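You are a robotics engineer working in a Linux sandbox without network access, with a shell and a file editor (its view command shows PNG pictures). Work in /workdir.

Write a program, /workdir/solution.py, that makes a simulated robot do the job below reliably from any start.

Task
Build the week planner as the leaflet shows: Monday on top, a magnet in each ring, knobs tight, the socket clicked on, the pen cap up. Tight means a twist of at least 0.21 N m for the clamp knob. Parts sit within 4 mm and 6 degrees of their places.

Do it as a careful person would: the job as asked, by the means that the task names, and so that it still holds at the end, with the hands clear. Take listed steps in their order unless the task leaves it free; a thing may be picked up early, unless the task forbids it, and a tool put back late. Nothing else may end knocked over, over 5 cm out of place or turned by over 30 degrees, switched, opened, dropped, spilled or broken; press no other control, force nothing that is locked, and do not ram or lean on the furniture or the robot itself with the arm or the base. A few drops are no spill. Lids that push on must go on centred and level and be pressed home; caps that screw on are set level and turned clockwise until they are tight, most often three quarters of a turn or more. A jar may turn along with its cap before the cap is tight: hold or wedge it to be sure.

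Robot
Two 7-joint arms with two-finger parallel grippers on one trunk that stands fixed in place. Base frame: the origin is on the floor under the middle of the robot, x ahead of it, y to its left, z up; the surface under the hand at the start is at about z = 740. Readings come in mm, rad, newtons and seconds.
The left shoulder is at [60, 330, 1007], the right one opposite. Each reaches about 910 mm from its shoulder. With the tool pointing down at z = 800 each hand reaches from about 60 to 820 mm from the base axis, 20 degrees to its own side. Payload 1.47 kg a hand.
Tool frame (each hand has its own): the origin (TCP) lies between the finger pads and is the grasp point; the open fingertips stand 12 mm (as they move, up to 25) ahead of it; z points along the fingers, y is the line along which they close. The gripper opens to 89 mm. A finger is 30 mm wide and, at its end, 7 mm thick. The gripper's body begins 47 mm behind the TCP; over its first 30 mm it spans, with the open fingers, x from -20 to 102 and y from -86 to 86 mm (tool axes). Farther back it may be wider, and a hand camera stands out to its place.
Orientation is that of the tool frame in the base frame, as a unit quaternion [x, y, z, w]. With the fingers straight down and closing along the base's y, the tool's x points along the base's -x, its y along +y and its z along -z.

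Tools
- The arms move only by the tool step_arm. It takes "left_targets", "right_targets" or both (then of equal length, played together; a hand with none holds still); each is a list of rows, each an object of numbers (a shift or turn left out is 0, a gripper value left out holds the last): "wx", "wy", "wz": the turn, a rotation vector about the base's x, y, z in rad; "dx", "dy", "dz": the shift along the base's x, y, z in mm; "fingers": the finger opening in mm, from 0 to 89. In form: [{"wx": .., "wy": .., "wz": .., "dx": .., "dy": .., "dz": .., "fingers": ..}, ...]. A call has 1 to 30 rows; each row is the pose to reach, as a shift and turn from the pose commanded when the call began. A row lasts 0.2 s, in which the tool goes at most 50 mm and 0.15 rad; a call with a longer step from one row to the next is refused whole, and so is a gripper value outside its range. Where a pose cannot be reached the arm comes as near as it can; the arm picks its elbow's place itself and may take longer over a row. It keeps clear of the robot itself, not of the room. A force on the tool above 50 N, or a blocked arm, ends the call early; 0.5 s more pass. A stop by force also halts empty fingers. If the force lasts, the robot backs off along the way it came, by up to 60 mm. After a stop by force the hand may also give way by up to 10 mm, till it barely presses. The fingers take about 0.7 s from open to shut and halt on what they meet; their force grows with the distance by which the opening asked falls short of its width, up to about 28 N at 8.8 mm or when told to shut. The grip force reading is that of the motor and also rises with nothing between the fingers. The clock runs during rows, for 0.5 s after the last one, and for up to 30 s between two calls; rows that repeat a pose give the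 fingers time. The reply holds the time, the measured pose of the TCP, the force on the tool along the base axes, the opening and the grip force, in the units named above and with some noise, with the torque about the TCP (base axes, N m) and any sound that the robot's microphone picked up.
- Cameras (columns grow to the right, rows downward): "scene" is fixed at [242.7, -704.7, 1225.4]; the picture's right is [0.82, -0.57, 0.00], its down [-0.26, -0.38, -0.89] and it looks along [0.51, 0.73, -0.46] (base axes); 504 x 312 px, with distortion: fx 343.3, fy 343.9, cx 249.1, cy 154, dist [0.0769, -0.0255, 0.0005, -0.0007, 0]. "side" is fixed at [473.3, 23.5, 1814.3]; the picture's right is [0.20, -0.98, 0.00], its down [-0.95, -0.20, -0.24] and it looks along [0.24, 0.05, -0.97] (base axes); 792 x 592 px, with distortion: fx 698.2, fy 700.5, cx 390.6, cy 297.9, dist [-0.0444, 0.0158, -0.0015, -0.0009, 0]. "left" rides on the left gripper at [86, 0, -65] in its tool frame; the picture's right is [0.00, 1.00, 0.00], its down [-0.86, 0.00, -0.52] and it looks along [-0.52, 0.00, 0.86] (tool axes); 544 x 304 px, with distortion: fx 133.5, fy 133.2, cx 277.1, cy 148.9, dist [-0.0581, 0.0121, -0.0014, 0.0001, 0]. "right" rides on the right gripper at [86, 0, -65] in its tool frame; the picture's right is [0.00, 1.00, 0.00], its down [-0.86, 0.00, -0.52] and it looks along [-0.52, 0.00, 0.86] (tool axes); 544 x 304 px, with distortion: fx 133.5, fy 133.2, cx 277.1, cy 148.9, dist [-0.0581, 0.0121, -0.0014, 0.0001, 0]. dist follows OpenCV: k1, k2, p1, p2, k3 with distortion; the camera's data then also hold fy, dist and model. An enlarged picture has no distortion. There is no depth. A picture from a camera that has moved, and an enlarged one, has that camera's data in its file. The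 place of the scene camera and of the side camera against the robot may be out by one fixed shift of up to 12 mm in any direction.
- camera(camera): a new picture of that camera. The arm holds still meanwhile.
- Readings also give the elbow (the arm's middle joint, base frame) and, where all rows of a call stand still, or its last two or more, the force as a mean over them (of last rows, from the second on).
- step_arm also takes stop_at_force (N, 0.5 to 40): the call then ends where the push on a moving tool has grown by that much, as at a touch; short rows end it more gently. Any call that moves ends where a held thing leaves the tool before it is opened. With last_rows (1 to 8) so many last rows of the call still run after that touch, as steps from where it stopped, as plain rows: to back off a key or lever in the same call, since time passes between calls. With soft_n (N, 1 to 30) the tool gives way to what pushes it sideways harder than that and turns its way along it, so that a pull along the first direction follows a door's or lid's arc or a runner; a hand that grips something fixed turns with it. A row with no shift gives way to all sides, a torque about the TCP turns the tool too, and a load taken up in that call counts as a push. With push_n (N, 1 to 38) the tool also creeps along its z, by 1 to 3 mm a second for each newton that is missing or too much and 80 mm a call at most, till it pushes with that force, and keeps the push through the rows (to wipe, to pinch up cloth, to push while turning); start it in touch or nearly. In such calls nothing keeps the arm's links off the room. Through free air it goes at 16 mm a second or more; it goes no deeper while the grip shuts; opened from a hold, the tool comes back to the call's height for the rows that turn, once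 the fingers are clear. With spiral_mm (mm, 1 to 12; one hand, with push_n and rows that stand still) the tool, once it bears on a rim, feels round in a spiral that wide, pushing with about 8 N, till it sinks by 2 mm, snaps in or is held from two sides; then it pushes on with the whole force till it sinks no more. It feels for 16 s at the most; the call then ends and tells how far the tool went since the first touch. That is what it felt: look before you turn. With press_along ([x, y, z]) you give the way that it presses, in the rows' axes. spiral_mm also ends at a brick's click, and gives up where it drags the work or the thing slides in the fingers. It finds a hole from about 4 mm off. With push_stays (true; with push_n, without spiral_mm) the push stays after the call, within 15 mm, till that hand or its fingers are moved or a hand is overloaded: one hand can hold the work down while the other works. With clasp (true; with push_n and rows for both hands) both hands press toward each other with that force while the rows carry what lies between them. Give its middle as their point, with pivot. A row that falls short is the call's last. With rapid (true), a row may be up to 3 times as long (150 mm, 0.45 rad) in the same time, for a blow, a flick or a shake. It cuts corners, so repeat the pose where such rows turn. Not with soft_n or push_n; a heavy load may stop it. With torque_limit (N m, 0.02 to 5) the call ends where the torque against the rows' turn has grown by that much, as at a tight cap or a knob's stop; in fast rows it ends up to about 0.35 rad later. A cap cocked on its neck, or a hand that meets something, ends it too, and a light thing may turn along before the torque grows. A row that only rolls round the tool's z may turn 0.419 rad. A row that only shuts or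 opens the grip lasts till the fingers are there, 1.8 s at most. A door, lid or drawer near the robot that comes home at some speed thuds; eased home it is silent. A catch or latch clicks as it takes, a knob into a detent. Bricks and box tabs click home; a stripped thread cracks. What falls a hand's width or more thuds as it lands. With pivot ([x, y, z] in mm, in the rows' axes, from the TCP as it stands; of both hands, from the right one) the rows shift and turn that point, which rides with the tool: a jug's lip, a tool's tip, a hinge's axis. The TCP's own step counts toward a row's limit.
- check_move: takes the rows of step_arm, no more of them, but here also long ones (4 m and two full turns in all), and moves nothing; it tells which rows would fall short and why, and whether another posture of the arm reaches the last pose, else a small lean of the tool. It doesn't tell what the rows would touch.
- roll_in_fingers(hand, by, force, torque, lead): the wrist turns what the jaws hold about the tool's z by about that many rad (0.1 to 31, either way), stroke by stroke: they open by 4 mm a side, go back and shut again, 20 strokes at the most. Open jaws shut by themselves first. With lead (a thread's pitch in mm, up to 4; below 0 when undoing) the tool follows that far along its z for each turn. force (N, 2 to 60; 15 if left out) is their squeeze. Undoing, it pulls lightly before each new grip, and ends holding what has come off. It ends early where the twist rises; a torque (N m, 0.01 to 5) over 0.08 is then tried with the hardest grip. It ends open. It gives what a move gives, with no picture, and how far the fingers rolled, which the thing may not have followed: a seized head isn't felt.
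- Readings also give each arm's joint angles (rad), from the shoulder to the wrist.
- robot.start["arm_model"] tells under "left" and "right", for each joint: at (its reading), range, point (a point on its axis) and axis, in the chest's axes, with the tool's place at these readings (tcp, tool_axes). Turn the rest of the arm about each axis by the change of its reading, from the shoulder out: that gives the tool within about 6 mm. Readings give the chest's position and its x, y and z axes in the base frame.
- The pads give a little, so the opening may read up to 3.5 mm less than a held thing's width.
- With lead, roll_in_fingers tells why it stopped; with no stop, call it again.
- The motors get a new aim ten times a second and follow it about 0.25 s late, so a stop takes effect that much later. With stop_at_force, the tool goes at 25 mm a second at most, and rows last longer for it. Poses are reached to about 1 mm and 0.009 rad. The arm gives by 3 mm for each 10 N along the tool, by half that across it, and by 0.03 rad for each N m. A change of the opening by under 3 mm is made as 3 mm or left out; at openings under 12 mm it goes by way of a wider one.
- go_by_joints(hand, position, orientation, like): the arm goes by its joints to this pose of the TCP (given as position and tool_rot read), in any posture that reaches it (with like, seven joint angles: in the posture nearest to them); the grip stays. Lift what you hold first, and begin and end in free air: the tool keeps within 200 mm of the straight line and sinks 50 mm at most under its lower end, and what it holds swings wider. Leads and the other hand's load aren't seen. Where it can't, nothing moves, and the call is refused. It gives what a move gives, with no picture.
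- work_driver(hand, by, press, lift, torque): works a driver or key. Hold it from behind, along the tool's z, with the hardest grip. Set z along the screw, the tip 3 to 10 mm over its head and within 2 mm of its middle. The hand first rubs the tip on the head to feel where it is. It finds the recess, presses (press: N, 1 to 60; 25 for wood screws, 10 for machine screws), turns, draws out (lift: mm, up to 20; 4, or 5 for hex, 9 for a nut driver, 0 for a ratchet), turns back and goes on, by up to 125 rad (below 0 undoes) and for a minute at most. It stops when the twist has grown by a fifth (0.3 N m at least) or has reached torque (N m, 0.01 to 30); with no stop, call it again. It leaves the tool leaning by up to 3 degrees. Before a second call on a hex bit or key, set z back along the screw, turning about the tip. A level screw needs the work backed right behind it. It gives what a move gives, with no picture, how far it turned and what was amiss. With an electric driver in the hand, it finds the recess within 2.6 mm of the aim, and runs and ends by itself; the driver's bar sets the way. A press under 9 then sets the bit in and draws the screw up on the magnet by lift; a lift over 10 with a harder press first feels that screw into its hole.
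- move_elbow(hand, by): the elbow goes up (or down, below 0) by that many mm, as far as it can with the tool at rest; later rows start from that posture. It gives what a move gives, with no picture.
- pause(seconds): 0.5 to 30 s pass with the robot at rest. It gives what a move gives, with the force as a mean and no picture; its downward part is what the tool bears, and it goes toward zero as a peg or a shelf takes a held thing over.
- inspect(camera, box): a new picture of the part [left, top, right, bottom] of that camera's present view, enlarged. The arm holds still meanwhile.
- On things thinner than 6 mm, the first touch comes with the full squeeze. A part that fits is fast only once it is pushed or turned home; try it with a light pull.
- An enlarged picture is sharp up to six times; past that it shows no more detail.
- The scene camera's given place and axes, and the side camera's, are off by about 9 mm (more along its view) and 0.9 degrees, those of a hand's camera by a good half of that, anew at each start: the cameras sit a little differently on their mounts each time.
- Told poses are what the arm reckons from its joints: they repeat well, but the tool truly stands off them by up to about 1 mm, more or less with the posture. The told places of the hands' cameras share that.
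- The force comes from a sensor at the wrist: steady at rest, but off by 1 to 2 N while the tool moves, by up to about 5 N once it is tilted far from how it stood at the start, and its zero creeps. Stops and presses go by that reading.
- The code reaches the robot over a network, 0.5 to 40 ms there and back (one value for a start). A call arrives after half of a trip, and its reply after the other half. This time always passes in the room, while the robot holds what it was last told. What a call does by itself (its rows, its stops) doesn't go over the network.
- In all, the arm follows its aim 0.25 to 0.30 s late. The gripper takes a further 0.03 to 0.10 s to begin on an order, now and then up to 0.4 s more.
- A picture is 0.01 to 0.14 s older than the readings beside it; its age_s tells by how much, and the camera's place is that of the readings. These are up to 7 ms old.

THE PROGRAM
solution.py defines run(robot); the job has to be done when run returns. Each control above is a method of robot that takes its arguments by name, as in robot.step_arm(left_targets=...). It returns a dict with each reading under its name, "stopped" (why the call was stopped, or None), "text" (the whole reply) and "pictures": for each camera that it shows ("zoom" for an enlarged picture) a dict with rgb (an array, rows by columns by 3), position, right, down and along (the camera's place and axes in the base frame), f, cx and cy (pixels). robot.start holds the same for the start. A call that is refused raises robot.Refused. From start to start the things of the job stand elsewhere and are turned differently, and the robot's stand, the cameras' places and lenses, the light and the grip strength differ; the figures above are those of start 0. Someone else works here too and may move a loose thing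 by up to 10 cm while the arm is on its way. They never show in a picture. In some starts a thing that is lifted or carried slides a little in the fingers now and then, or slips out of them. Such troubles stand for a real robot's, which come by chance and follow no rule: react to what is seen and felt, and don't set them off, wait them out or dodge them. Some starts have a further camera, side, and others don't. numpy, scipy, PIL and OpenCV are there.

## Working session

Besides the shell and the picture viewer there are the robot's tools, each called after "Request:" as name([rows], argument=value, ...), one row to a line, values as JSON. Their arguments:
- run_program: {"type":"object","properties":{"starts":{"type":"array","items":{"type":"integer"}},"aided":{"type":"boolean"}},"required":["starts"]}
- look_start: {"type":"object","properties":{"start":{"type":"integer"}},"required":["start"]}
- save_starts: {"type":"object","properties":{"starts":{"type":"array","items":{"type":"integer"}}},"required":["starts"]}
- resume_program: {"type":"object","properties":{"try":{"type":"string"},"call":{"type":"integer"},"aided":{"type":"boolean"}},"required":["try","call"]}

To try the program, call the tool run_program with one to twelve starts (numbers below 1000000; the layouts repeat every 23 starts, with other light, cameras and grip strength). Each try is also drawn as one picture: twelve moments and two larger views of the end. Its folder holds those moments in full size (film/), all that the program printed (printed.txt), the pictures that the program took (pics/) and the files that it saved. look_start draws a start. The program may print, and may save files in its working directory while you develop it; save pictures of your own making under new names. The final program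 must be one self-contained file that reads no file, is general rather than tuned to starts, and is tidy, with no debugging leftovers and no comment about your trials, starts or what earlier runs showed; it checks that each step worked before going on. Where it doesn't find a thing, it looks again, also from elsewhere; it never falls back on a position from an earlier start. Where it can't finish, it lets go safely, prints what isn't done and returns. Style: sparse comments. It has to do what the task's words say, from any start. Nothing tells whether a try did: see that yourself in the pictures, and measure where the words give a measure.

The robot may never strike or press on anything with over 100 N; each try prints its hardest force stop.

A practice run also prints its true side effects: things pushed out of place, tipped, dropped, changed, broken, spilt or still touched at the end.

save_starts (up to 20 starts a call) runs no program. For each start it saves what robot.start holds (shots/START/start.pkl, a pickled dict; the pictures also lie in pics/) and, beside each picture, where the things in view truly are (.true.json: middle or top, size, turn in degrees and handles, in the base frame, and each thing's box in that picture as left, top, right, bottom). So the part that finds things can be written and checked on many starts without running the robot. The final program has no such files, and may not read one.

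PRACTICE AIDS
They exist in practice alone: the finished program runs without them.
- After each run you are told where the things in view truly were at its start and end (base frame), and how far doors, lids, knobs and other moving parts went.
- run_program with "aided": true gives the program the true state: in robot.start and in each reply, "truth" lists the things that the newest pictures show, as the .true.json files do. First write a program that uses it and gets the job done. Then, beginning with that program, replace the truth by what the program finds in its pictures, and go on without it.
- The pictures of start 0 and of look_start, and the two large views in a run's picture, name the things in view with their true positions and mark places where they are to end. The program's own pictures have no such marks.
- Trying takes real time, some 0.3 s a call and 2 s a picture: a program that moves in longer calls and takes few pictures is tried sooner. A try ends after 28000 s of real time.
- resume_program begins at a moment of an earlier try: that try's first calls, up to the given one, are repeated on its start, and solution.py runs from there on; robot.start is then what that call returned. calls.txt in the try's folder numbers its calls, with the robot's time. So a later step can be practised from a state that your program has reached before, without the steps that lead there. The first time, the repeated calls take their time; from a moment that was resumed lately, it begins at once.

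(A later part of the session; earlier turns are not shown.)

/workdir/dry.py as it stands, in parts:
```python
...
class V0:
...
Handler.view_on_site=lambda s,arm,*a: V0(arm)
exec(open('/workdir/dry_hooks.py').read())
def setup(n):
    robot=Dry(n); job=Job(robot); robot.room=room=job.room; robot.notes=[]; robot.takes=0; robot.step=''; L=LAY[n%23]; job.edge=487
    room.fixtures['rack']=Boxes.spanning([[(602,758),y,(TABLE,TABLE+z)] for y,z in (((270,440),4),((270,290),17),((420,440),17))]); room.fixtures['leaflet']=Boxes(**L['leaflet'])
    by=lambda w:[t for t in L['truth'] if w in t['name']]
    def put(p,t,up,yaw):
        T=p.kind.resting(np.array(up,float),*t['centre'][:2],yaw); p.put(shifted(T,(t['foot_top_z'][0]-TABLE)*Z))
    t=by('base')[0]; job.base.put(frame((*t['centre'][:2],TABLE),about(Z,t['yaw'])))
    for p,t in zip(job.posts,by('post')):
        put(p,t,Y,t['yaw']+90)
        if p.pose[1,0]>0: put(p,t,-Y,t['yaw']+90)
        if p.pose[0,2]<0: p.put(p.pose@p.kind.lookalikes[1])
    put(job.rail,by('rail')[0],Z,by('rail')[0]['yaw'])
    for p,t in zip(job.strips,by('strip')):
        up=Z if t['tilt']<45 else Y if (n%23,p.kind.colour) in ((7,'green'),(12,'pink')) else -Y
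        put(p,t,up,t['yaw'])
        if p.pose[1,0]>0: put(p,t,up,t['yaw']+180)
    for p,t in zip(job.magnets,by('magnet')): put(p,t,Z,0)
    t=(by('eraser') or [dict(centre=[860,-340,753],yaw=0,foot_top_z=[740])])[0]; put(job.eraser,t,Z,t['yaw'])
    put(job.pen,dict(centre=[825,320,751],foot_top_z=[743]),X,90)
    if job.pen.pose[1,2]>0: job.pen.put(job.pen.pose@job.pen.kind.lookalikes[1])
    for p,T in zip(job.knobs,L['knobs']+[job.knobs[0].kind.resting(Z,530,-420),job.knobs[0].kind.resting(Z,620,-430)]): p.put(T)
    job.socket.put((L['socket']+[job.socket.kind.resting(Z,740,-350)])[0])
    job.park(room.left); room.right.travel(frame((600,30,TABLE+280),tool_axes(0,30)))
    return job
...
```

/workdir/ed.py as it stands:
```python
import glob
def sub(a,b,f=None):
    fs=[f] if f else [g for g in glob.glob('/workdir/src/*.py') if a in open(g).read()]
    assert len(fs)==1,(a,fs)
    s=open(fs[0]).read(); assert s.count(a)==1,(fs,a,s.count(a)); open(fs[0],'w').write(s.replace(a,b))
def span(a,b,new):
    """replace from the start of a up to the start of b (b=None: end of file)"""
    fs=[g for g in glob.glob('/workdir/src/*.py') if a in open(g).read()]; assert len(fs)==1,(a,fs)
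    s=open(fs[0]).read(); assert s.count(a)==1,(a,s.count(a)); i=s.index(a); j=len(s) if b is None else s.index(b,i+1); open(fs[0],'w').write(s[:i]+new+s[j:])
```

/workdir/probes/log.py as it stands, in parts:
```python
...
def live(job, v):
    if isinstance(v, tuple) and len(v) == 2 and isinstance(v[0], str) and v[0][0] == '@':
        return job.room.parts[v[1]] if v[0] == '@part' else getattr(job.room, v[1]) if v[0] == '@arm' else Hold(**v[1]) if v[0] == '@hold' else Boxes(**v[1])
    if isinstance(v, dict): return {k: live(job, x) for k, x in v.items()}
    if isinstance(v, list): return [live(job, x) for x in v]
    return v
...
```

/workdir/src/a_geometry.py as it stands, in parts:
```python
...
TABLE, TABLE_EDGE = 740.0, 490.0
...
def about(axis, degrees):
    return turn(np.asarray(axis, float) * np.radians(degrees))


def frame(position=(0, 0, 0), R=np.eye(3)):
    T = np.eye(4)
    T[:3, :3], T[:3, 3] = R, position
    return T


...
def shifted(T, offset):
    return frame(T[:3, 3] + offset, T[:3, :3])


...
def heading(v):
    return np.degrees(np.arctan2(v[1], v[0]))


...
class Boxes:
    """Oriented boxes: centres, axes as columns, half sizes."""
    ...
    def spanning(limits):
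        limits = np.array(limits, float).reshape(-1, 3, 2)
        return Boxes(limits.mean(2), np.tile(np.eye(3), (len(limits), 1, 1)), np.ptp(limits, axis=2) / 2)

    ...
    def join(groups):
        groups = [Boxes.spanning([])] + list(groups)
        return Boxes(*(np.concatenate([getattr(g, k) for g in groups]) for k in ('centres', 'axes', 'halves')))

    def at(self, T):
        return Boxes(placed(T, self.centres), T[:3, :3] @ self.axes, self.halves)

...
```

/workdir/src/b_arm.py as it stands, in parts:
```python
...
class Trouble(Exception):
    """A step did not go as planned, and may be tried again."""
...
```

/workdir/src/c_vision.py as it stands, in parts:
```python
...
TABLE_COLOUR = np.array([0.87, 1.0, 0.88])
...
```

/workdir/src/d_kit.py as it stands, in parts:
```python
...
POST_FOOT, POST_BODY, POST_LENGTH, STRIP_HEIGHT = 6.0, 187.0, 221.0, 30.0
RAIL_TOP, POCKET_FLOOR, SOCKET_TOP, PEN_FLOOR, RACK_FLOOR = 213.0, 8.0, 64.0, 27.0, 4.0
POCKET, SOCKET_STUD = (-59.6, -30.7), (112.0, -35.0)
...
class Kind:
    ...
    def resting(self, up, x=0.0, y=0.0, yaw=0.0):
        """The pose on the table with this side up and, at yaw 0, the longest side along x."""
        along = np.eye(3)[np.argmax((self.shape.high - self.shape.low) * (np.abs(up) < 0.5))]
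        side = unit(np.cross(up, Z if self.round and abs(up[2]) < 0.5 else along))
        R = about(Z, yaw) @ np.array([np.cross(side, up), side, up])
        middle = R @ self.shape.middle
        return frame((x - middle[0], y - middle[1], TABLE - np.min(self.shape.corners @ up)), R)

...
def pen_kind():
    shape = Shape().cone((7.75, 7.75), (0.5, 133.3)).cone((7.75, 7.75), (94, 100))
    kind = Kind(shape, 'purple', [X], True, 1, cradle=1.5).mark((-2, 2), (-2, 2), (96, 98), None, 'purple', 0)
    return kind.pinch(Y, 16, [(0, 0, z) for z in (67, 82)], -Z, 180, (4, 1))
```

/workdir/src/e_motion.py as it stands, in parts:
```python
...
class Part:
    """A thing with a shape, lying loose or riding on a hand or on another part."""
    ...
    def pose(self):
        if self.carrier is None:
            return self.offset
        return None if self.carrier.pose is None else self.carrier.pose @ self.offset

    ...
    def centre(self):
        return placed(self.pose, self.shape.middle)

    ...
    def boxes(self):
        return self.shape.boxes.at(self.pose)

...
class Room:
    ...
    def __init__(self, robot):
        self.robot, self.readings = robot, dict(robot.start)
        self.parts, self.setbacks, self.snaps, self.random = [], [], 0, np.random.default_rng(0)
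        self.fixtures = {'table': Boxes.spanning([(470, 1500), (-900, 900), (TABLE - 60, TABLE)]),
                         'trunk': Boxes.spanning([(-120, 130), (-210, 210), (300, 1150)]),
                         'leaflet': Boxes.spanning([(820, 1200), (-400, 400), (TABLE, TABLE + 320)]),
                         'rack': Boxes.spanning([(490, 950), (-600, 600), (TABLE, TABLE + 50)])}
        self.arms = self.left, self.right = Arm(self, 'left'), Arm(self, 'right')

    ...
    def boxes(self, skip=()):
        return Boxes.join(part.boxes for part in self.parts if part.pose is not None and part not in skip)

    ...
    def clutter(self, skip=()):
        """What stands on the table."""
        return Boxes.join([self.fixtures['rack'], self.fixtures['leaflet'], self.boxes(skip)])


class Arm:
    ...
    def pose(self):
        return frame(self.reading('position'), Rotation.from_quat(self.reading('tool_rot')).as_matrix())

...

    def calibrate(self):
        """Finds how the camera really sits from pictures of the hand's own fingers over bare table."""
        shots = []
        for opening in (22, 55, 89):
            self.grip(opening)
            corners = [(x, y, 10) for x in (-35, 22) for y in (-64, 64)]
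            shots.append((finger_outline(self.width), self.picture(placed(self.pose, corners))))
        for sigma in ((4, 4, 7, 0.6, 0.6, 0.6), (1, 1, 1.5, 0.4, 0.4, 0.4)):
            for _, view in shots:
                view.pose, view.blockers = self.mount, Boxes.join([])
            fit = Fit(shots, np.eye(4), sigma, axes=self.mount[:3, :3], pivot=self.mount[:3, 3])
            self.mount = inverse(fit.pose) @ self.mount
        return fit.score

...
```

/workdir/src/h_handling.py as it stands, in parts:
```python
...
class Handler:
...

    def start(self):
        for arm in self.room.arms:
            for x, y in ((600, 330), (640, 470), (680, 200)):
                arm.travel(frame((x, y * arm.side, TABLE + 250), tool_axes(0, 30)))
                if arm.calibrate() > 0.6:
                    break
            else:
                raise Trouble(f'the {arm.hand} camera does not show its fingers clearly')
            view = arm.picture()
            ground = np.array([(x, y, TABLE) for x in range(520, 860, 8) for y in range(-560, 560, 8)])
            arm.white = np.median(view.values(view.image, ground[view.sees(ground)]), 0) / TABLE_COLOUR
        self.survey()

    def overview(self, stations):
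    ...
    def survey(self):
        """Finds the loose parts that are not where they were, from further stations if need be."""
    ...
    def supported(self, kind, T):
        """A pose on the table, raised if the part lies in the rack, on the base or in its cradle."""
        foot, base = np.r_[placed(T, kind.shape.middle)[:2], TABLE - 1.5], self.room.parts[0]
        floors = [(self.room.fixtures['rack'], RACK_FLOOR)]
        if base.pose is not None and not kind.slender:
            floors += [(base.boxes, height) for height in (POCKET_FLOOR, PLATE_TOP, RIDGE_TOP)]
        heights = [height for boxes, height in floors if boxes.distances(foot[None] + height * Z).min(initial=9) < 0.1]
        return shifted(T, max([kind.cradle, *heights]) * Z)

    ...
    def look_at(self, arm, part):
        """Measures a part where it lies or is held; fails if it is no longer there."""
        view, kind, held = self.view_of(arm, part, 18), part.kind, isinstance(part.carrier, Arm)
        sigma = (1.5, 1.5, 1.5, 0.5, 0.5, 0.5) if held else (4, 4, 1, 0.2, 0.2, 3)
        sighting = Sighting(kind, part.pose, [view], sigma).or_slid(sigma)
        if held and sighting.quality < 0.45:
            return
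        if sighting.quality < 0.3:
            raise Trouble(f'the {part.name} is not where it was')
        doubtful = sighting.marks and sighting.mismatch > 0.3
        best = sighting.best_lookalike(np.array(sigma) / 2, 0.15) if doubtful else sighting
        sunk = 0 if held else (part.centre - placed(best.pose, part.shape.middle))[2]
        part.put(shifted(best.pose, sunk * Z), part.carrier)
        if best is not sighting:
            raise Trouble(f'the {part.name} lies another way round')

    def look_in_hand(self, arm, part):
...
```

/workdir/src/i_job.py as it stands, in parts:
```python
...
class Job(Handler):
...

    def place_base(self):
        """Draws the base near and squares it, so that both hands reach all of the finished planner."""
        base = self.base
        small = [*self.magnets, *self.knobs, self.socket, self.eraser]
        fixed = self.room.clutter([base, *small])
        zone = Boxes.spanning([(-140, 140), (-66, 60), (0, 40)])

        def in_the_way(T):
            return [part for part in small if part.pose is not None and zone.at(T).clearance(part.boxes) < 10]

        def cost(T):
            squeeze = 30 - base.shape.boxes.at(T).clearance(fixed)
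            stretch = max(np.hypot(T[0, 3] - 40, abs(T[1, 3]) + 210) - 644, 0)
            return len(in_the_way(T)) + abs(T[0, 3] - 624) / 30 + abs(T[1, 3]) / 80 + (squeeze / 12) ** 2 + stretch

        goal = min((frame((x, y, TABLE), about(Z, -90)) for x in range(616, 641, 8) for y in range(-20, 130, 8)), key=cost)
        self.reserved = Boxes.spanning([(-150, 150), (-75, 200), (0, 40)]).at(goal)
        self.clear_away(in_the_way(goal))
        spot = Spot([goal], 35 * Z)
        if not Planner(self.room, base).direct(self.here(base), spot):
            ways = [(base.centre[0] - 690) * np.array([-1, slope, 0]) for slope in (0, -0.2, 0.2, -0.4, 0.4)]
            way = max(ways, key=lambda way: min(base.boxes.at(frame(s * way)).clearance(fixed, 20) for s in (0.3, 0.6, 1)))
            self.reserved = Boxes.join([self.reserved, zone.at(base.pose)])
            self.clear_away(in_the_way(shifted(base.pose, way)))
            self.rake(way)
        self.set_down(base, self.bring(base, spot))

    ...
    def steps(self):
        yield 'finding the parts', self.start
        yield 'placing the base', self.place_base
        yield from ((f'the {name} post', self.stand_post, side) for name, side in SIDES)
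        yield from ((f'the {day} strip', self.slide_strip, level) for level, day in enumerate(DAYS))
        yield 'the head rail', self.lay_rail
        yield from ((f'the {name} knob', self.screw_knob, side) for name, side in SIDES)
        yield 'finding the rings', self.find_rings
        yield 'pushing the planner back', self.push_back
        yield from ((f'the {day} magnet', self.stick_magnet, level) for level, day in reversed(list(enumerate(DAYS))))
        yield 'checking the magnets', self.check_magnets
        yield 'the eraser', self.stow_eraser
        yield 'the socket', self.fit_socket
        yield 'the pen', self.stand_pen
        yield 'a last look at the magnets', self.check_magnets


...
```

View /workdir/tmp/m.png

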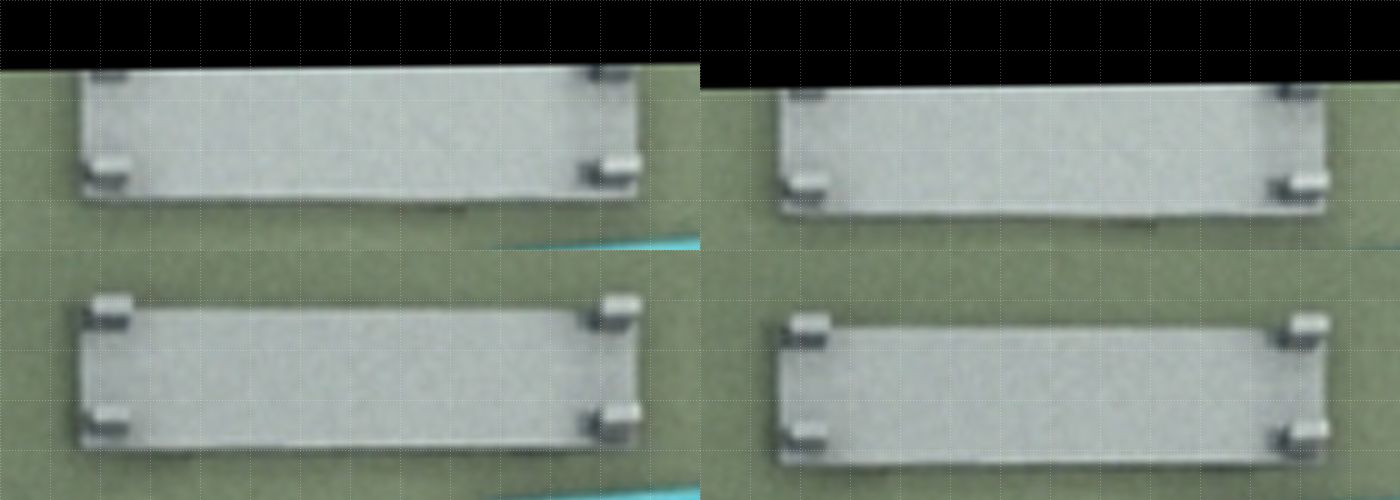

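```bash
cd /workdir && cat > e8.py <<'E'
from ed import *
sub("RAIL_TOP, POCKET_FLOOR, SOCKET_TOP, PEN_FLOOR, RACK_FLOOR = 213.0, 8.0, 64.0, 27.0, 4.0","RAIL_TOP, POCKET_FLOOR, SOCKET_TOP, PEN_FLOOR, RACK_FLOOR, CRADLE_FLOOR = 213.0, 8.0, 64.0, 27.0, 4.0, 3.0")
sub("cradle=1.5)","cradle=CRADLE_FLOOR)")
sub("for z in (67, 82)], -Z, 180, (4, 1))",'''for z in (67, 82)], -Z, 180, (4, 2.5, 1))


def cradle_under(pen):
    pegs = [(x, y, (0, 10)) for x in ((-54, -46), (46, 54)) for y in ((-12.5, -8.5), (8.5, 12.5))]
    T = frame((*pen.centre[:2], TABLE), about(Z, heading(pen.pose[:3, 2])))
    return Boxes.spanning([((-55, 55), (-13.5, 13.5), (0, CRADLE_FLOOR)), *pegs]).at(T)''')
sub('''                         'rack': Boxes.spanning([(490, 950), (-600, 600), (TABLE, TABLE + 50)])}''','''                         'rack': Boxes.spanning([(490, 950), (-600, 600), (TABLE, TABLE + 50)]),
                         'cradle': Boxes.join([])}''')
sub("return Boxes.join([self.fixtures['rack'], self.fixtures['leaflet'], self.boxes(skip)])","return Boxes.join([self.fixtures[name] for name in ('leaflet', 'rack', 'cradle')] + [self.boxes(skip)])")
sub("        floors = [(self.room.fixtures['rack'], RACK_FLOOR)]","        floors = [(self.room.fixtures['rack'], RACK_FLOOR), (self.room.fixtures['cradle'], CRADLE_FLOOR)]")
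sub("max([kind.cradle, *heights])","max([0 if self.surveys else kind.cradle, *heights])")
sub("'finding the parts', self.start","'finding the parts', self.find_parts")
sub('''    def place_base(self):''','''    def find_parts(self):
        self.calibrate()
        self.survey()
        if self.base.pose is None or self.pen.pose is None:
            raise Trouble('the kit is not all to be seen')
        self.room.fixtures['cradle'] = cradle_under(self.pen)

    def place_base(self):''')
sub("    def start(self):","    def calibrate(self):",'src/h_handling.py')
sub(''' / TABLE_COLOUR
        self.survey()
''',''' / TABLE_COLOUR
''')
sub('''        if best is not sighting:
''','''        if best is not sighting:
            self.handled = None
''')
sub("    return job\ndef fixt","    if 'cradle' not in job.room.fixtures:\n        job.pen.put(shifted(job.pen.pose,1.5*Z),job.pen.carrier); p=Part('p',job.pen.kind); p.put(p.kind.resting(X,825,320,90)); job.room.fixtures['cradle']=cradle_under(p)\n    job.room.setbacks=[]\n    return job\ndef fixt",'dry_hooks.py')
sub("    for p,T in zip(job.knobs","    room.fixtures['cradle']=cradle_under(job.pen)\n    for p,T in zip(job.knobs",'dry.py')
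E
python3 e8.py; grep -n '\.start\b\|Handler.start\|Job.start' probes/*.py dry*.py cfg.py | cut -c1-140; grep -n 'def settle' -A6 probes/log.py | cut -c1-220; grep -n 'def views' -A12 t10.py | cut -c1-200; grep -l fallen_sighting t*.py
```

```text
probes/log.py:152:        job.room.readings.update(readings); job.room.readings.update(robot.start)
probes/log.py:155:        job = Job(robot); START[0] = robot.start
probes/p10.py:8:    truth = robot.start['truth']; pickle.dump(truth, open('truth.pkl','wb'))
probes/p11.py:2:    job = make_job(robot); job.start(); checkpoint(job, 'survey')
probes/p12.py:2:    job = make_job(robot); job.start(); checkpoint(job, 'survey')
probes/p16.py:2:    job = make_job(robot); job.start(); job.attempt(job.place_base); checkpoint(job, 'base')
dry_hooks.py:18:    robot = Dry(0); robot.start = st; job = Job(robot); robot.room = job.room; robot.notes = []; robot.takes = 0; robot.step
116:def settle(p):
117-    v = p.pop('view', None)
118-    if v: p['blockers'] = vars(v.blockers); p['pose2'] = v.pose; p['shade'] = v.shade
119-def save():
120-    for p in LOG: settle(p)
121-    pickle.dump(LOG, open('log.pkl', 'wb'))
122-def cube(c, r): return np.array(c) + r * np.array(list(itertools.product((-1, 1), repeat=3)))
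2:def views(run):
3-    out=[]
4-    for p in pickle.load(open(f'/workdir/runs/{run}/log.pkl','rb')):
5-        if isinstance(p['rgb'],bytes): p['rgb']=cv2.imdecode(np.frombuffer(p['rgb'],np.uint8),1)
6-        v=View(p,p['pose'],p['white']); v.p=p; v.blockers=Boxes(**p['blockers']); out.append(v)
7-    return out
8-def kinds(): return dict(base=base_kind(),post=post_kind(),rail=rail_kind(),knob=knob_kind(),magnet=magnet_kind(),eraser=eraser_kind(),socket=socket_kind(),pen=pen_kind(),**{c:strip_kind(c) for c in
9-def calib(V):
10-    mount=V[0].p['mount']; shots=[(finger_outline(v.p['w']),v) for v in V]
11-    for sigma in ((4, 4, 7, 0.6, 0.6, 0.6), (1, 1, 1.5, 0.4, 0.4, 0.4)):
12-        for _,v in shots: v.pose=mount; v.blockers=Boxes.join([])
13-        fit=Fit(shots,np.eye(4),sigma,axes=mount[:3,:3],pivot=mount[:3,3]); mount=inverse(fit.pose)@mount
14-    for v in V: v.pose=mount
t24.py
```

```bash
cd /workdir && wc -l src/*.py && cat build.sh mk.sh c2.sh
```

```text
   199 src/a_geometry.py
   160 src/b_arm.py
   200 src/c_vision.py
   251 src/d_kit.py
   353 src/e_motion.py
   135 src/f_survey.py
   147 src/g_plan.py
   547 src/h_handling.py
   372 src/i_job.py
  2364 total
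#!/bin/bash
# usage: build.sh [extra dev files...]
cd /workdir
cat src/*.py "$@" > solution.py
(cd /workdir/tmp && python3 -c "import runpy; runpy.run_path('/workdir/solution.py')['run']") && wc -l solution.py
#!/bin/bash
# mk.sh [@run:call] "stmt"... : dev build with the steps inlined (EXTRA=probe files)
cd /workdir; python3 cfg.py "$@"; echo "CFG = $(python3 -c "import json;print(json.load(open('cfg.json')))")" > tmp/cfg_inline.py
./build.sh probes/log.py probes/drop.py probes/p19.py $EXTRA tmp/cfg_inline.py
#!/bin/bash
# c2.sh SEED.. : verbose logs in tmp/ch/SEED, last lines in tmp/ch/all
export OMP_NUM_THREADS=1 OPENBLAS_NUM_THREADS=1; cd /workdir; : > tmp/ch/all
printf '%s\n' "$@" | xargs -P ${P:-2} -I{} sh -c 'timeout 500 python3 -u chaos.py {} v > tmp/ch/{} 2>&1 || echo {} timeout >> tmp/ch/{}; tail -1 tmp/ch/{} >> tmp/ch/all'
```

```bash
cd /workdir && cat src/i_job.py
```

```text
# ---------------------------------------------------------------- the job

KNOB_TORQUE, MAGNET_PRESS, SOCKET_PRESS, STRIP_WEIGHT = 0.3, 2.5, 40.0, 0.7
MAGNET_MISSES = (2.7, 2.9, 3.1, 3.3, 3.5, 3.7, 3.9)
FINAL_X = 735.0
SIDES = (('right', 1), ('left', -1))


class Job(Handler):
    def __init__(self, robot):
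        super().__init__(Room(robot))
        self.base, self.rail = Part('base', base_kind()), Part('head rail', rail_kind())
        self.posts = self.several('post', post_kind(), 2)
        self.strips = [Part(f'{day} strip', strip_kind(colour)) for day, colour in DAYS.items()]
        self.knobs, self.magnets = self.several('knob', knob_kind(), 2), self.several('magnet', magnet_kind(), 5)
        self.eraser, self.socket = Part('eraser', eraser_kind()), Part('socket', socket_kind())
        self.pen = Part('pen', pen_kind())
        self.rings, self.vain_grips = {}, 0
        self.room.parts = [self.base, self.rail, *self.posts, *self.strips, self.pen, self.socket, *self.magnets,
                           self.eraser, *self.knobs]

    @staticmethod
    def several(name, kind, count):
        return [Part(name, kind) for _ in range(count)]

    def find_parts(self):
        self.calibrate()
        self.survey()
        if self.base.pose is None or self.pen.pose is None:
            raise Trouble('the kit is not all to be seen')
        self.room.fixtures['cradle'] = cradle_under(self.pen)

    def place_base(self):
        """Draws the base near and squares it, so that both hands reach all of the finished planner."""
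        base = self.base
        small = [*self.magnets, *self.knobs, self.socket, self.eraser]
        fixed = self.room.clutter([base, *small])
        zone = Boxes.spanning([(-140, 140), (-66, 60), (0, 40)])

        def in_the_way(T):
            return [part for part in small if part.pose is not None and zone.at(T).clearance(part.boxes) < 10]

        def cost(T):
            squeeze = 30 - base.shape.boxes.at(T).clearance(fixed)
            stretch = max(np.hypot(T[0, 3] - 40, abs(T[1, 3]) + 210) - 644, 0)
            return len(in_the_way(T)) + abs(T[0, 3] - 624) / 30 + abs(T[1, 3]) / 80 + (squeeze / 12) ** 2 + stretch

        goal = min((frame((x, y, TABLE), about(Z, -90)) for x in range(616, 641, 8) for y in range(-20, 130, 8)), key=cost)
        self.reserved = Boxes.spanning([(-150, 150), (-75, 200), (0, 40)]).at(goal)
        self.clear_away(in_the_way(goal))
        spot = Spot([goal], 35 * Z)
        if not Planner(self.room, base).direct(self.here(base), spot):
            ways = [(base.centre[0] - 690) * np.array([-1, slope, 0]) for slope in (0, -0.2, 0.2, -0.4, 0.4)]
            way = max(ways, key=lambda way: min(base.boxes.at(frame(s * way)).clearance(fixed, 20) for s in (0.3, 0.6, 1)))
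            self.reserved = Boxes.join([self.reserved, zone.at(base.pose)])
            self.clear_away(in_the_way(shifted(base.pose, way)))
            self.rake(way)
        self.set_down(base, self.bring(base, spot))

    def rake(self, way):
        """Drags the base nearer with the fingertips hooked behind its ridge."""
        base, opening = self.base, 80
        for x, pitch, arm in itertools.product((0, -35, 35, -70, 70), (30, 40, 50, 60, 70), self.room.arms):
            R, behind = tool_axes(90, pitch), 45 + 13 * np.tan(np.radians(pitch))
            hook = frame((x, behind, RIDGE_TOP - 13) - R @ (-16, 0, fingertip(opening)), R)
            tool, obstacles = base.pose @ hook, self.room.obstacles()
            poses = [shifted(tool, 50 * Z), tool, shifted(tool, way)]
            if gripper_boxes(opening).at(tool).clearance(obstacles) > 2 and len(arm.postures(poses, obstacles)[1]):
                self.make_way(arm.other, base.centre)
                arm.travel(poses[0], poses[1:], opening=opening)
                self.look_at(arm, base)
                if not arm.line(base.pose @ hook, 5, stop_at_force=6):
                    arm.shift(way, 8, stop_at_force=20)
                arm.shift(5 * base.pose[:3, 1])
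                arm.shift(50 * Z)
                base.put(shifted(base.pose, way))
                return self.survey()
        raise Trouble('the base is out of reach')

    def site(self, x, y, z, R=np.eye(3)):
        return self.base.pose @ frame((x, y, z), R)

    def fit_in(self, part, goal, depth, **options):
        if part.is_at(goal, 3):
            return part.put(part.pose, self.base)
        berth = self.insert(part, goal, depth, **options)
        self.let_go(part, berth, self.base)
        self.confirm(berth.arm.other, part)

    def stand_post(self, side):
        goal = self.site(side * HOLE_X, RIDGE_Y, POST_FOOT, about(Z, 90 + 90 * side))
        self.fit_in(self.nearest(self.posts, goal[:3, 3]), goal, RIDGE_TOP - POST_FOOT)

    def slide_strip(self, level):
        height = RIDGE_TOP + level * STRIP_HEIGHT
        self.fit_in(self.strips[level], self.site(0, RIDGE_Y, height), POST_FOOT + POST_BODY - height)

    def lay_rail(self):
        self.fit_in(self.rail, self.site(0, RIDGE_Y, POST_FOOT + POST_BODY), POST_LENGTH - POST_BODY)

    def screw_knob(self, side):
        """Sets a knob on its stud, centres the fingers on it and turns it till it is tight."""
        goal = self.site(side * STUD_X, RIDGE_Y, RAIL_TOP)
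        knob, depth = self.nearest(self.knobs, goal[:3, 3]), POST_FOOT + POST_LENGTH - RAIL_TOP
        berth = self.insert(knob, goal, depth, lambda hold: hold.tool[2, 2] < -0.999, slack=depth - 3.5)
        arm = berth.arm
        self.park(arm.other)
        knob.put(knob.pose, self.base)
        arm.grip(berth.opening)
        axis = Sighting(knob.kind, knob.pose, [self.view_of(arm, knob)], (1.5, 1.5, 0.3, 0.3, 0.3, 0)).pose[:2, 3]
        knob.put(berth.pose, self.base)
        for _ in range(9):
            centred = frame((*axis, goal[2, 3] + 5 + fingertip(30)), tool_axes(heading(arm.aim[:3, 0]), 0))
            arm.line(centred, 5, stop_at_force=8)
            reply = self.room.call('roll_in_fingers', hand=arm.hand, by=8.5, torque=KNOB_TORQUE, lead=1.25)['text']
            arm.aim = arm.pose
            if 'rose to the torque' in reply or 'shut on nothing' in reply:
                break
        self.let_go(knob, berth, self.base)
        if 'shut on nothing' in reply:
            knob.put(None)
            raise Trouble('the knob has fallen off')
        if 'rose to the torque' not in reply:
            raise DeadEnd('the knob does not get tight')
        self.confirm(arm, knob)

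    def push_back(self):
        """Slides the planner back from the table's edge, over which a small part that slips would roll."""
        base, back = self.base, self.base.pose[:3, 1]
        planner = [part for part in self.room.parts if part is base or part.rides(base)]
        others, obstacles = self.room.clutter(planner), self.room.obstacles(planner)
        free = itertools.takewhile(lambda d: base.boxes.at(frame(d * back)).clearance(others) > 12,
                                   np.arange(30, FINAL_X - base.centre[0], 10))
        way = max(free, default=0) * back
        for pitch, arm in itertools.product((70, 60, 80), self.room.arms if way.any() else ()):
            R = tool_axes(90, pitch)
            tool = self.site(*((0, 1, RIDGE_TOP) - R @ (3, 0, fingertip(89))), R)
            poses = [backed(tool), tool, shifted(tool, way)]
            if gripper_boxes(89).at(poses[2]).clearance(obstacles) > 5 and len(arm.postures(poses, obstacles)[1]):
                self.make_way(arm.other, base.centre)
                arm.travel(poses[0], poses[1:2], opening=89)
                arm.line(backed(tool, 10))
                arm.line(poses[2], 4, stop_at_force=25)
                base.put(shifted(base.pose, max((arm.pose - tool)[:3, 3] @ back, 0) * back))
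                arm.line(backed(arm.aim))
                self.watch(arm, placed(base.pose, base.kind.inner), unit(back - Z), [base], dips=(45, 60))
                return self.look_at(arm, base)

    def nearest(self, parts, point):
        loose = [part for part in parts if part.pose is not None and not part.rides(self.base)]
        if not loose:
            raise Trouble(f'no {parts[0].name} is to be seen')
        return min(loose, key=lambda part: np.linalg.norm(part.centre - point))

    def front_view(self):
        arm, face = self.room.left, self.strips + self.magnets
        self.make_way(arm.other, self.base.centre)
        points = np.vstack([placed(strip.pose, strip.kind.inner[:20]) for strip in self.strips])
        self.watch(arm, points, self.base.pose[:3, 1], face)
        view = self.view_on_site(arm, None, np.vstack([grown(strip, strip.pose, 15) for strip in self.strips]))
        return view.block(Boxes.join([arm.body(), self.room.boxes(face)]))

    def find_rings(self):
        """Looks for where the rings are printed on the strips."""
        view = self.front_view()
        places = np.arange(-85, 85, 0.5)
        centres = np.array([[(x, -3, STRIP_HEIGHT / 2 + z) for x in places] for z in np.arange(-2, 2.1, 0.5)])
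        for level, strip in enumerate(self.strips):
            def light(radius):
                points = placed(strip.pose, circle(radius, 0)[:, [0, 2, 1]] + centres.reshape(-1, 1, 3))
                return sample(view.image, view.project(points)).sum(2)

            contrast = np.percentile(np.minimum(light(10), light(14)) / light(12), 35, axis=1)
            contrast = contrast.reshape(centres.shape[:2]).max(0) - 1
            x = places[contrast.argmax()]
            if contrast.max() < 0.02 + contrast[np.abs(places - x) > 4].max():
                raise Trouble(f'the ring on the {strip.name} is not to be seen')
            self.rings[level] = frame((x, -3, STRIP_HEIGHT / 2), about(X, 90))
        for level, strip in enumerate(self.strips):
            strip.shape.loop(placed(self.rings[level], circle(12, 0)), -Y).done()

    def stick_magnet(self, level):
        """Sets a magnet on its ring; one that settles off the middle is plucked off and set again."""
        if any(magnet.pose is None for magnet in self.magnets):
            self.gather_strays()
        strip, aim = self.strips[level], self.rings[level]
        magnet = self.nearest(self.magnets, (strip.pose @ aim)[:3, 3])
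        for allowed in MAGNET_MISSES:
            berth = self.offer(magnet, level, aim)
            arm, ring = berth.arm, strip.pose @ self.rings[level]
            magnet.put(shifted(magnet.pose, (ring - magnet.pose)[:3, 3]), self.base)
            arm.grip(berth.opening)
            views, ring = [self.follow_base(arm, magnet, placed(ring, circle(70, 0)))], strip.pose @ self.rings[level]
            sighting = Sighting(magnet.kind, ring, views, (3, 3, 0.7, 0.5, 0.5, 0), ring[:3, :3])
            seen = sighting.quality > 0.08
            miss = seen * flattened((sighting.pose - ring)[:3, 3], ring[:3, 2])
            magnet.put(shifted(magnet.pose, miss), self.base)
            if seen and np.linalg.norm(miss) < allowed:
                return arm.line(backed(arm.aim), 20)
            aim = inverse(strip.pose) @ shifted(strip.pose @ aim, -0.4 * np.clip(miss, -3, 3))
            self.pluck(magnet, berth)
            self.put_away(arm, magnet)
        raise DeadEnd('the magnet does not stay in its ring')

    def offer(self, magnet, level, aim):
        """Brings a magnet to a strip, in a fresh grip each time, till it clings; failing that, it is just pressed on."""
        strip, least = self.strips[level], 0.15 + 0.4 * STRIP_WEIGHT * (len(DAYS) - level)
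        while True:
            ring = strip.pose @ aim
            out, poses = ring[:3, 2], [ring @ spin for spin in magnet.kind.spins[6::12]]
            berth = self.bring(magnet, Spot(poses, 35 * out, lambda hold: hold.tool[2, 2] < -0.95))
            arm, seat = berth.arm, inverse(strip.pose) @ berth.pose
            for _ in range(min(level + 1, 3)):
                self.follow_base(arm, magnet, placed(ring, circle(70, 0)))
                rest, borne = self.touch_on(magnet, strip.pose @ seat)
                self.vain_grips *= borne < least
                if borne >= least or self.vain_grips >= 7:
                    self.press_on(arm, out, rest, MAGNET_PRESS if borne < max(least, 1.2) else 0.2, 0.5)
                    return berth
                self.snatch(arm, out)
            self.vain_grips += 1
            self.put_away(arm, magnet)

    def touch_on(self, magnet, seat):
        """Sets a held magnet against its strip and lifts it a little; gives the force at rest and the weight then borne."""
        magnet.check_held()
        arm, out = magnet.carrier, seat[:3, 2]
        arm.line(shifted(seat @ inverse(magnet.offset), 7 * out), 8, stop_at_force=3)
        rest = arm.weigh()[0]
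        self.press_on(arm, out, rest, 0.9, 0.8)
        arm.shift(1.3 * Z + 0.6 * out)
        force = arm.weigh()[0] - rest
        arm.shift(-1.0 * Z)
        return rest, -force[2] - max(force @ out, 0)

    @staticmethod
    def press_on(arm, out, rest, push, step):
        for _ in np.arange(0, 14, step):
            if (arm.wrench[0] - rest) @ out < push:
                arm.shift(-step * out)

    def pluck(self, magnet, berth):
        """Takes hold of a magnet on the planner again and pulls it off."""
        arm, out = berth.arm, magnet.pose[:3, 2]
        arm.shift(flattened((magnet.pose @ magnet.hold.tool - arm.aim)[:3, 3], out), 5, stop_at_force=5)
        arm.grip(4)
        if not magnet.hold.fits(arm.width):
            self.let_go(magnet, berth)
            magnet.put(None)
            raise Trouble('the magnet has fallen off')
        magnet.put(magnet.pose, arm)
        magnet.looks = None
        self.snatch(arm, out)

    @staticmethod
    def snatch(arm, out):
        """Draws a magnet back too quickly for the planner to follow."""
        arm.shift(9 * out, 30)
        arm.shift(21 * out)

    def check_magnets(self):
        """A jolt can shift magnets that were set before; they are set again till each ring shows one."""
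        for _ in range(RETRIES):
            empty = self.gather_strays()
            if not empty:
                return
            self.stick_magnet(max(empty))
        raise DeadEnd('the magnets do not stay in their rings')

    def gather_strays(self):
        """Finds the magnets that cling to the planner and takes off those outside the rings; gives the empty rings."""
        view, kind, R = self.front_view(), self.magnets[0].kind, self.base.pose[:3, :3] @ about(X, 90)
        face = itertools.product(range(-100, 101, 2), [RIDGE_Y - 3], np.arange(RIDGE_TOP + 8, RAIL_TOP - 26, 2))
        feet, empty, strays = placed(self.base.pose, list(face)), set(self.rings), []
        redness = sample(view.tone(kind.colour), view.project(feet[:, None] + kind.inner @ R.T)).mean(1)
        for magnet in [magnet for magnet in self.magnets if magnet.pose is None or magnet.rides(self.base)]:
            sighting = Sighting(kind, frame(feet[redness.argmax()], R), [view], (2, 2, 0.5, 0.5, 0.5, 0), R)
            if sighting.quality < 0.2:
                magnet.put(None)
                continue
            magnet.put(sighting.pose, self.base)
            redness[np.linalg.norm(feet - magnet.pose[:3, 3], axis=1) < 18] = 0
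            rings = {level for level in empty if gap(self.strips[level].pose @ self.rings[level], magnet.pose)[0] < 3.8}
            empty, strays = empty - rings, strays + [magnet] * (not rings)
        for magnet in strays:
            spot = Spot([magnet.pose @ spin for spin in kind.spins], 30 * R[:, 2], lambda hold: hold.tool[2, 2] < -0.8)
            berth = min(Planner(self.room, magnet).berths(spot, 3), key=lambda berth: berth.cost, default=None)
            if berth is None:
                raise Trouble('a magnet clings where no hand can get at it')
            self.take(magnet, Leg(berth, berth))
            self.put_away(berth.arm, magnet)
        return empty

    def stow_eraser(self):
        self.fit_in(self.eraser, self.site(*POCKET, POCKET_FLOOR), PLATE_TOP - POCKET_FLOOR)

    def fit_socket(self):
        socket, goal, snaps = self.socket, self.site(*SOCKET_STUD, PLATE_TOP), self.room.snaps
        if not socket.is_at(goal, 8):
            berth = self.insert(socket, goal, 8, slack=7.3)
            if self.room.snaps == snaps and (socket.pose - goal)[2, 3] < 2:
                berth.arm.shift(berth.spot.lift, 8)
                socket.regrip(socket.pose @ socket.kind.lookalikes[1])
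                raise Trouble('the socket is upside down')
            self.let_go(socket, berth, self.base)
        self.confirm(self.click_socket(), socket)

    def click_socket(self):
        """Presses the socket home with a fingertip on either side of its rim; tells which arm did."""
        top, opening, snaps = self.site(*SOCKET_STUD, SOCKET_TOP), 15, self.room.snaps
        for pitch, roll, arm in itertools.product((15, 25, 35), (0, 180), self.room.arms[::-1]):
            R = tool_axes(90, pitch) @ about(Z, roll)
            edge = np.array([16 if roll else -16, 0, fingertip(opening)])
            tool, obstacles = top @ frame(-R @ edge, R), self.room.obstacles([self.socket])
            poses = [backed(shifted(tool, 15 * Z), 40), shifted(tool, 15 * Z), shifted(tool, -10 * Z)]
            if gripper_boxes(opening).at(tool).clearance(obstacles) > 8 and len(arm.postures(poses, obstacles)[1]):
                break
        else:
            raise DeadEnd('no hand can press on the socket')
        self.make_way(arm.other, top[:3, 3])
        arm.travel(poses[0], poses[1:], opening=opening)
        arm.line(poses[1], 10)
        rest = arm.weigh()[0]
        arm.line(tool, 3, stop_at_force=4)
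        offsets = list(SEARCH)
        for _ in range(60):
            push, tip = (arm.wrench[0] - rest)[2], placed(arm.pose, edge) - top[:3, 3]
            bottomed = push > SOCKET_PRESS or push > SOCKET_PRESS / 2 and tip[2] < 1
            if self.room.snaps > snaps or tip[2] < -5 or not offsets:
                break
            arm.shift(np.r_[(offsets.pop(0) if bottomed else offsets[0]) - tip[:2], -1.5 * (push < SOCKET_PRESS)], 1.5)
        arm.line(poses[1], 5)
        arm.line(poses[0])
        arm.grip(60)
        if self.room.snaps == snaps:
            raise Trouble('the socket has not clicked on')
        return arm

    def stand_pen(self):
        self.fit_in(self.pen, self.site(*SOCKET_STUD, PEN_FLOOR), SOCKET_TOP - PEN_FLOOR)

    def steps(self):
        yield 'finding the parts', self.find_parts
        yield 'placing the base', self.place_base
        yield from ((f'the {name} post', self.stand_post, side) for name, side in SIDES)
        yield from ((f'the {day} strip', self.slide_strip, level) for level, day in enumerate(DAYS))
        yield 'the head rail', self.lay_rail
        yield from ((f'the {name} knob', self.screw_knob, side) for name, side in SIDES)
        yield 'finding the rings', self.find_rings
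        yield 'pushing the planner back', self.push_back
        yield from ((f'the {day} magnet', self.stick_magnet, level) for level, day in reversed(list(enumerate(DAYS))))
        yield 'checking the magnets', self.check_magnets
        yield 'the eraser', self.stow_eraser
        yield 'the socket', self.fit_socket
        yield 'the pen', self.stand_pen
        yield 'a last look at the magnets', self.check_magnets


def run(robot):
    job = Job(robot)
    steps = list(job.steps())
    try:
        while steps:
            job.attempt(*steps[0][1:])
            steps.pop(0)
        print('The week planner is built.')
    except (Trouble, DeadEnd) as reason:
        print(f'Stopped, as {reason}. Not done: ' + ', '.join(name for name, *_ in steps) + '.')
    finally:
        job.stand_clear()
```

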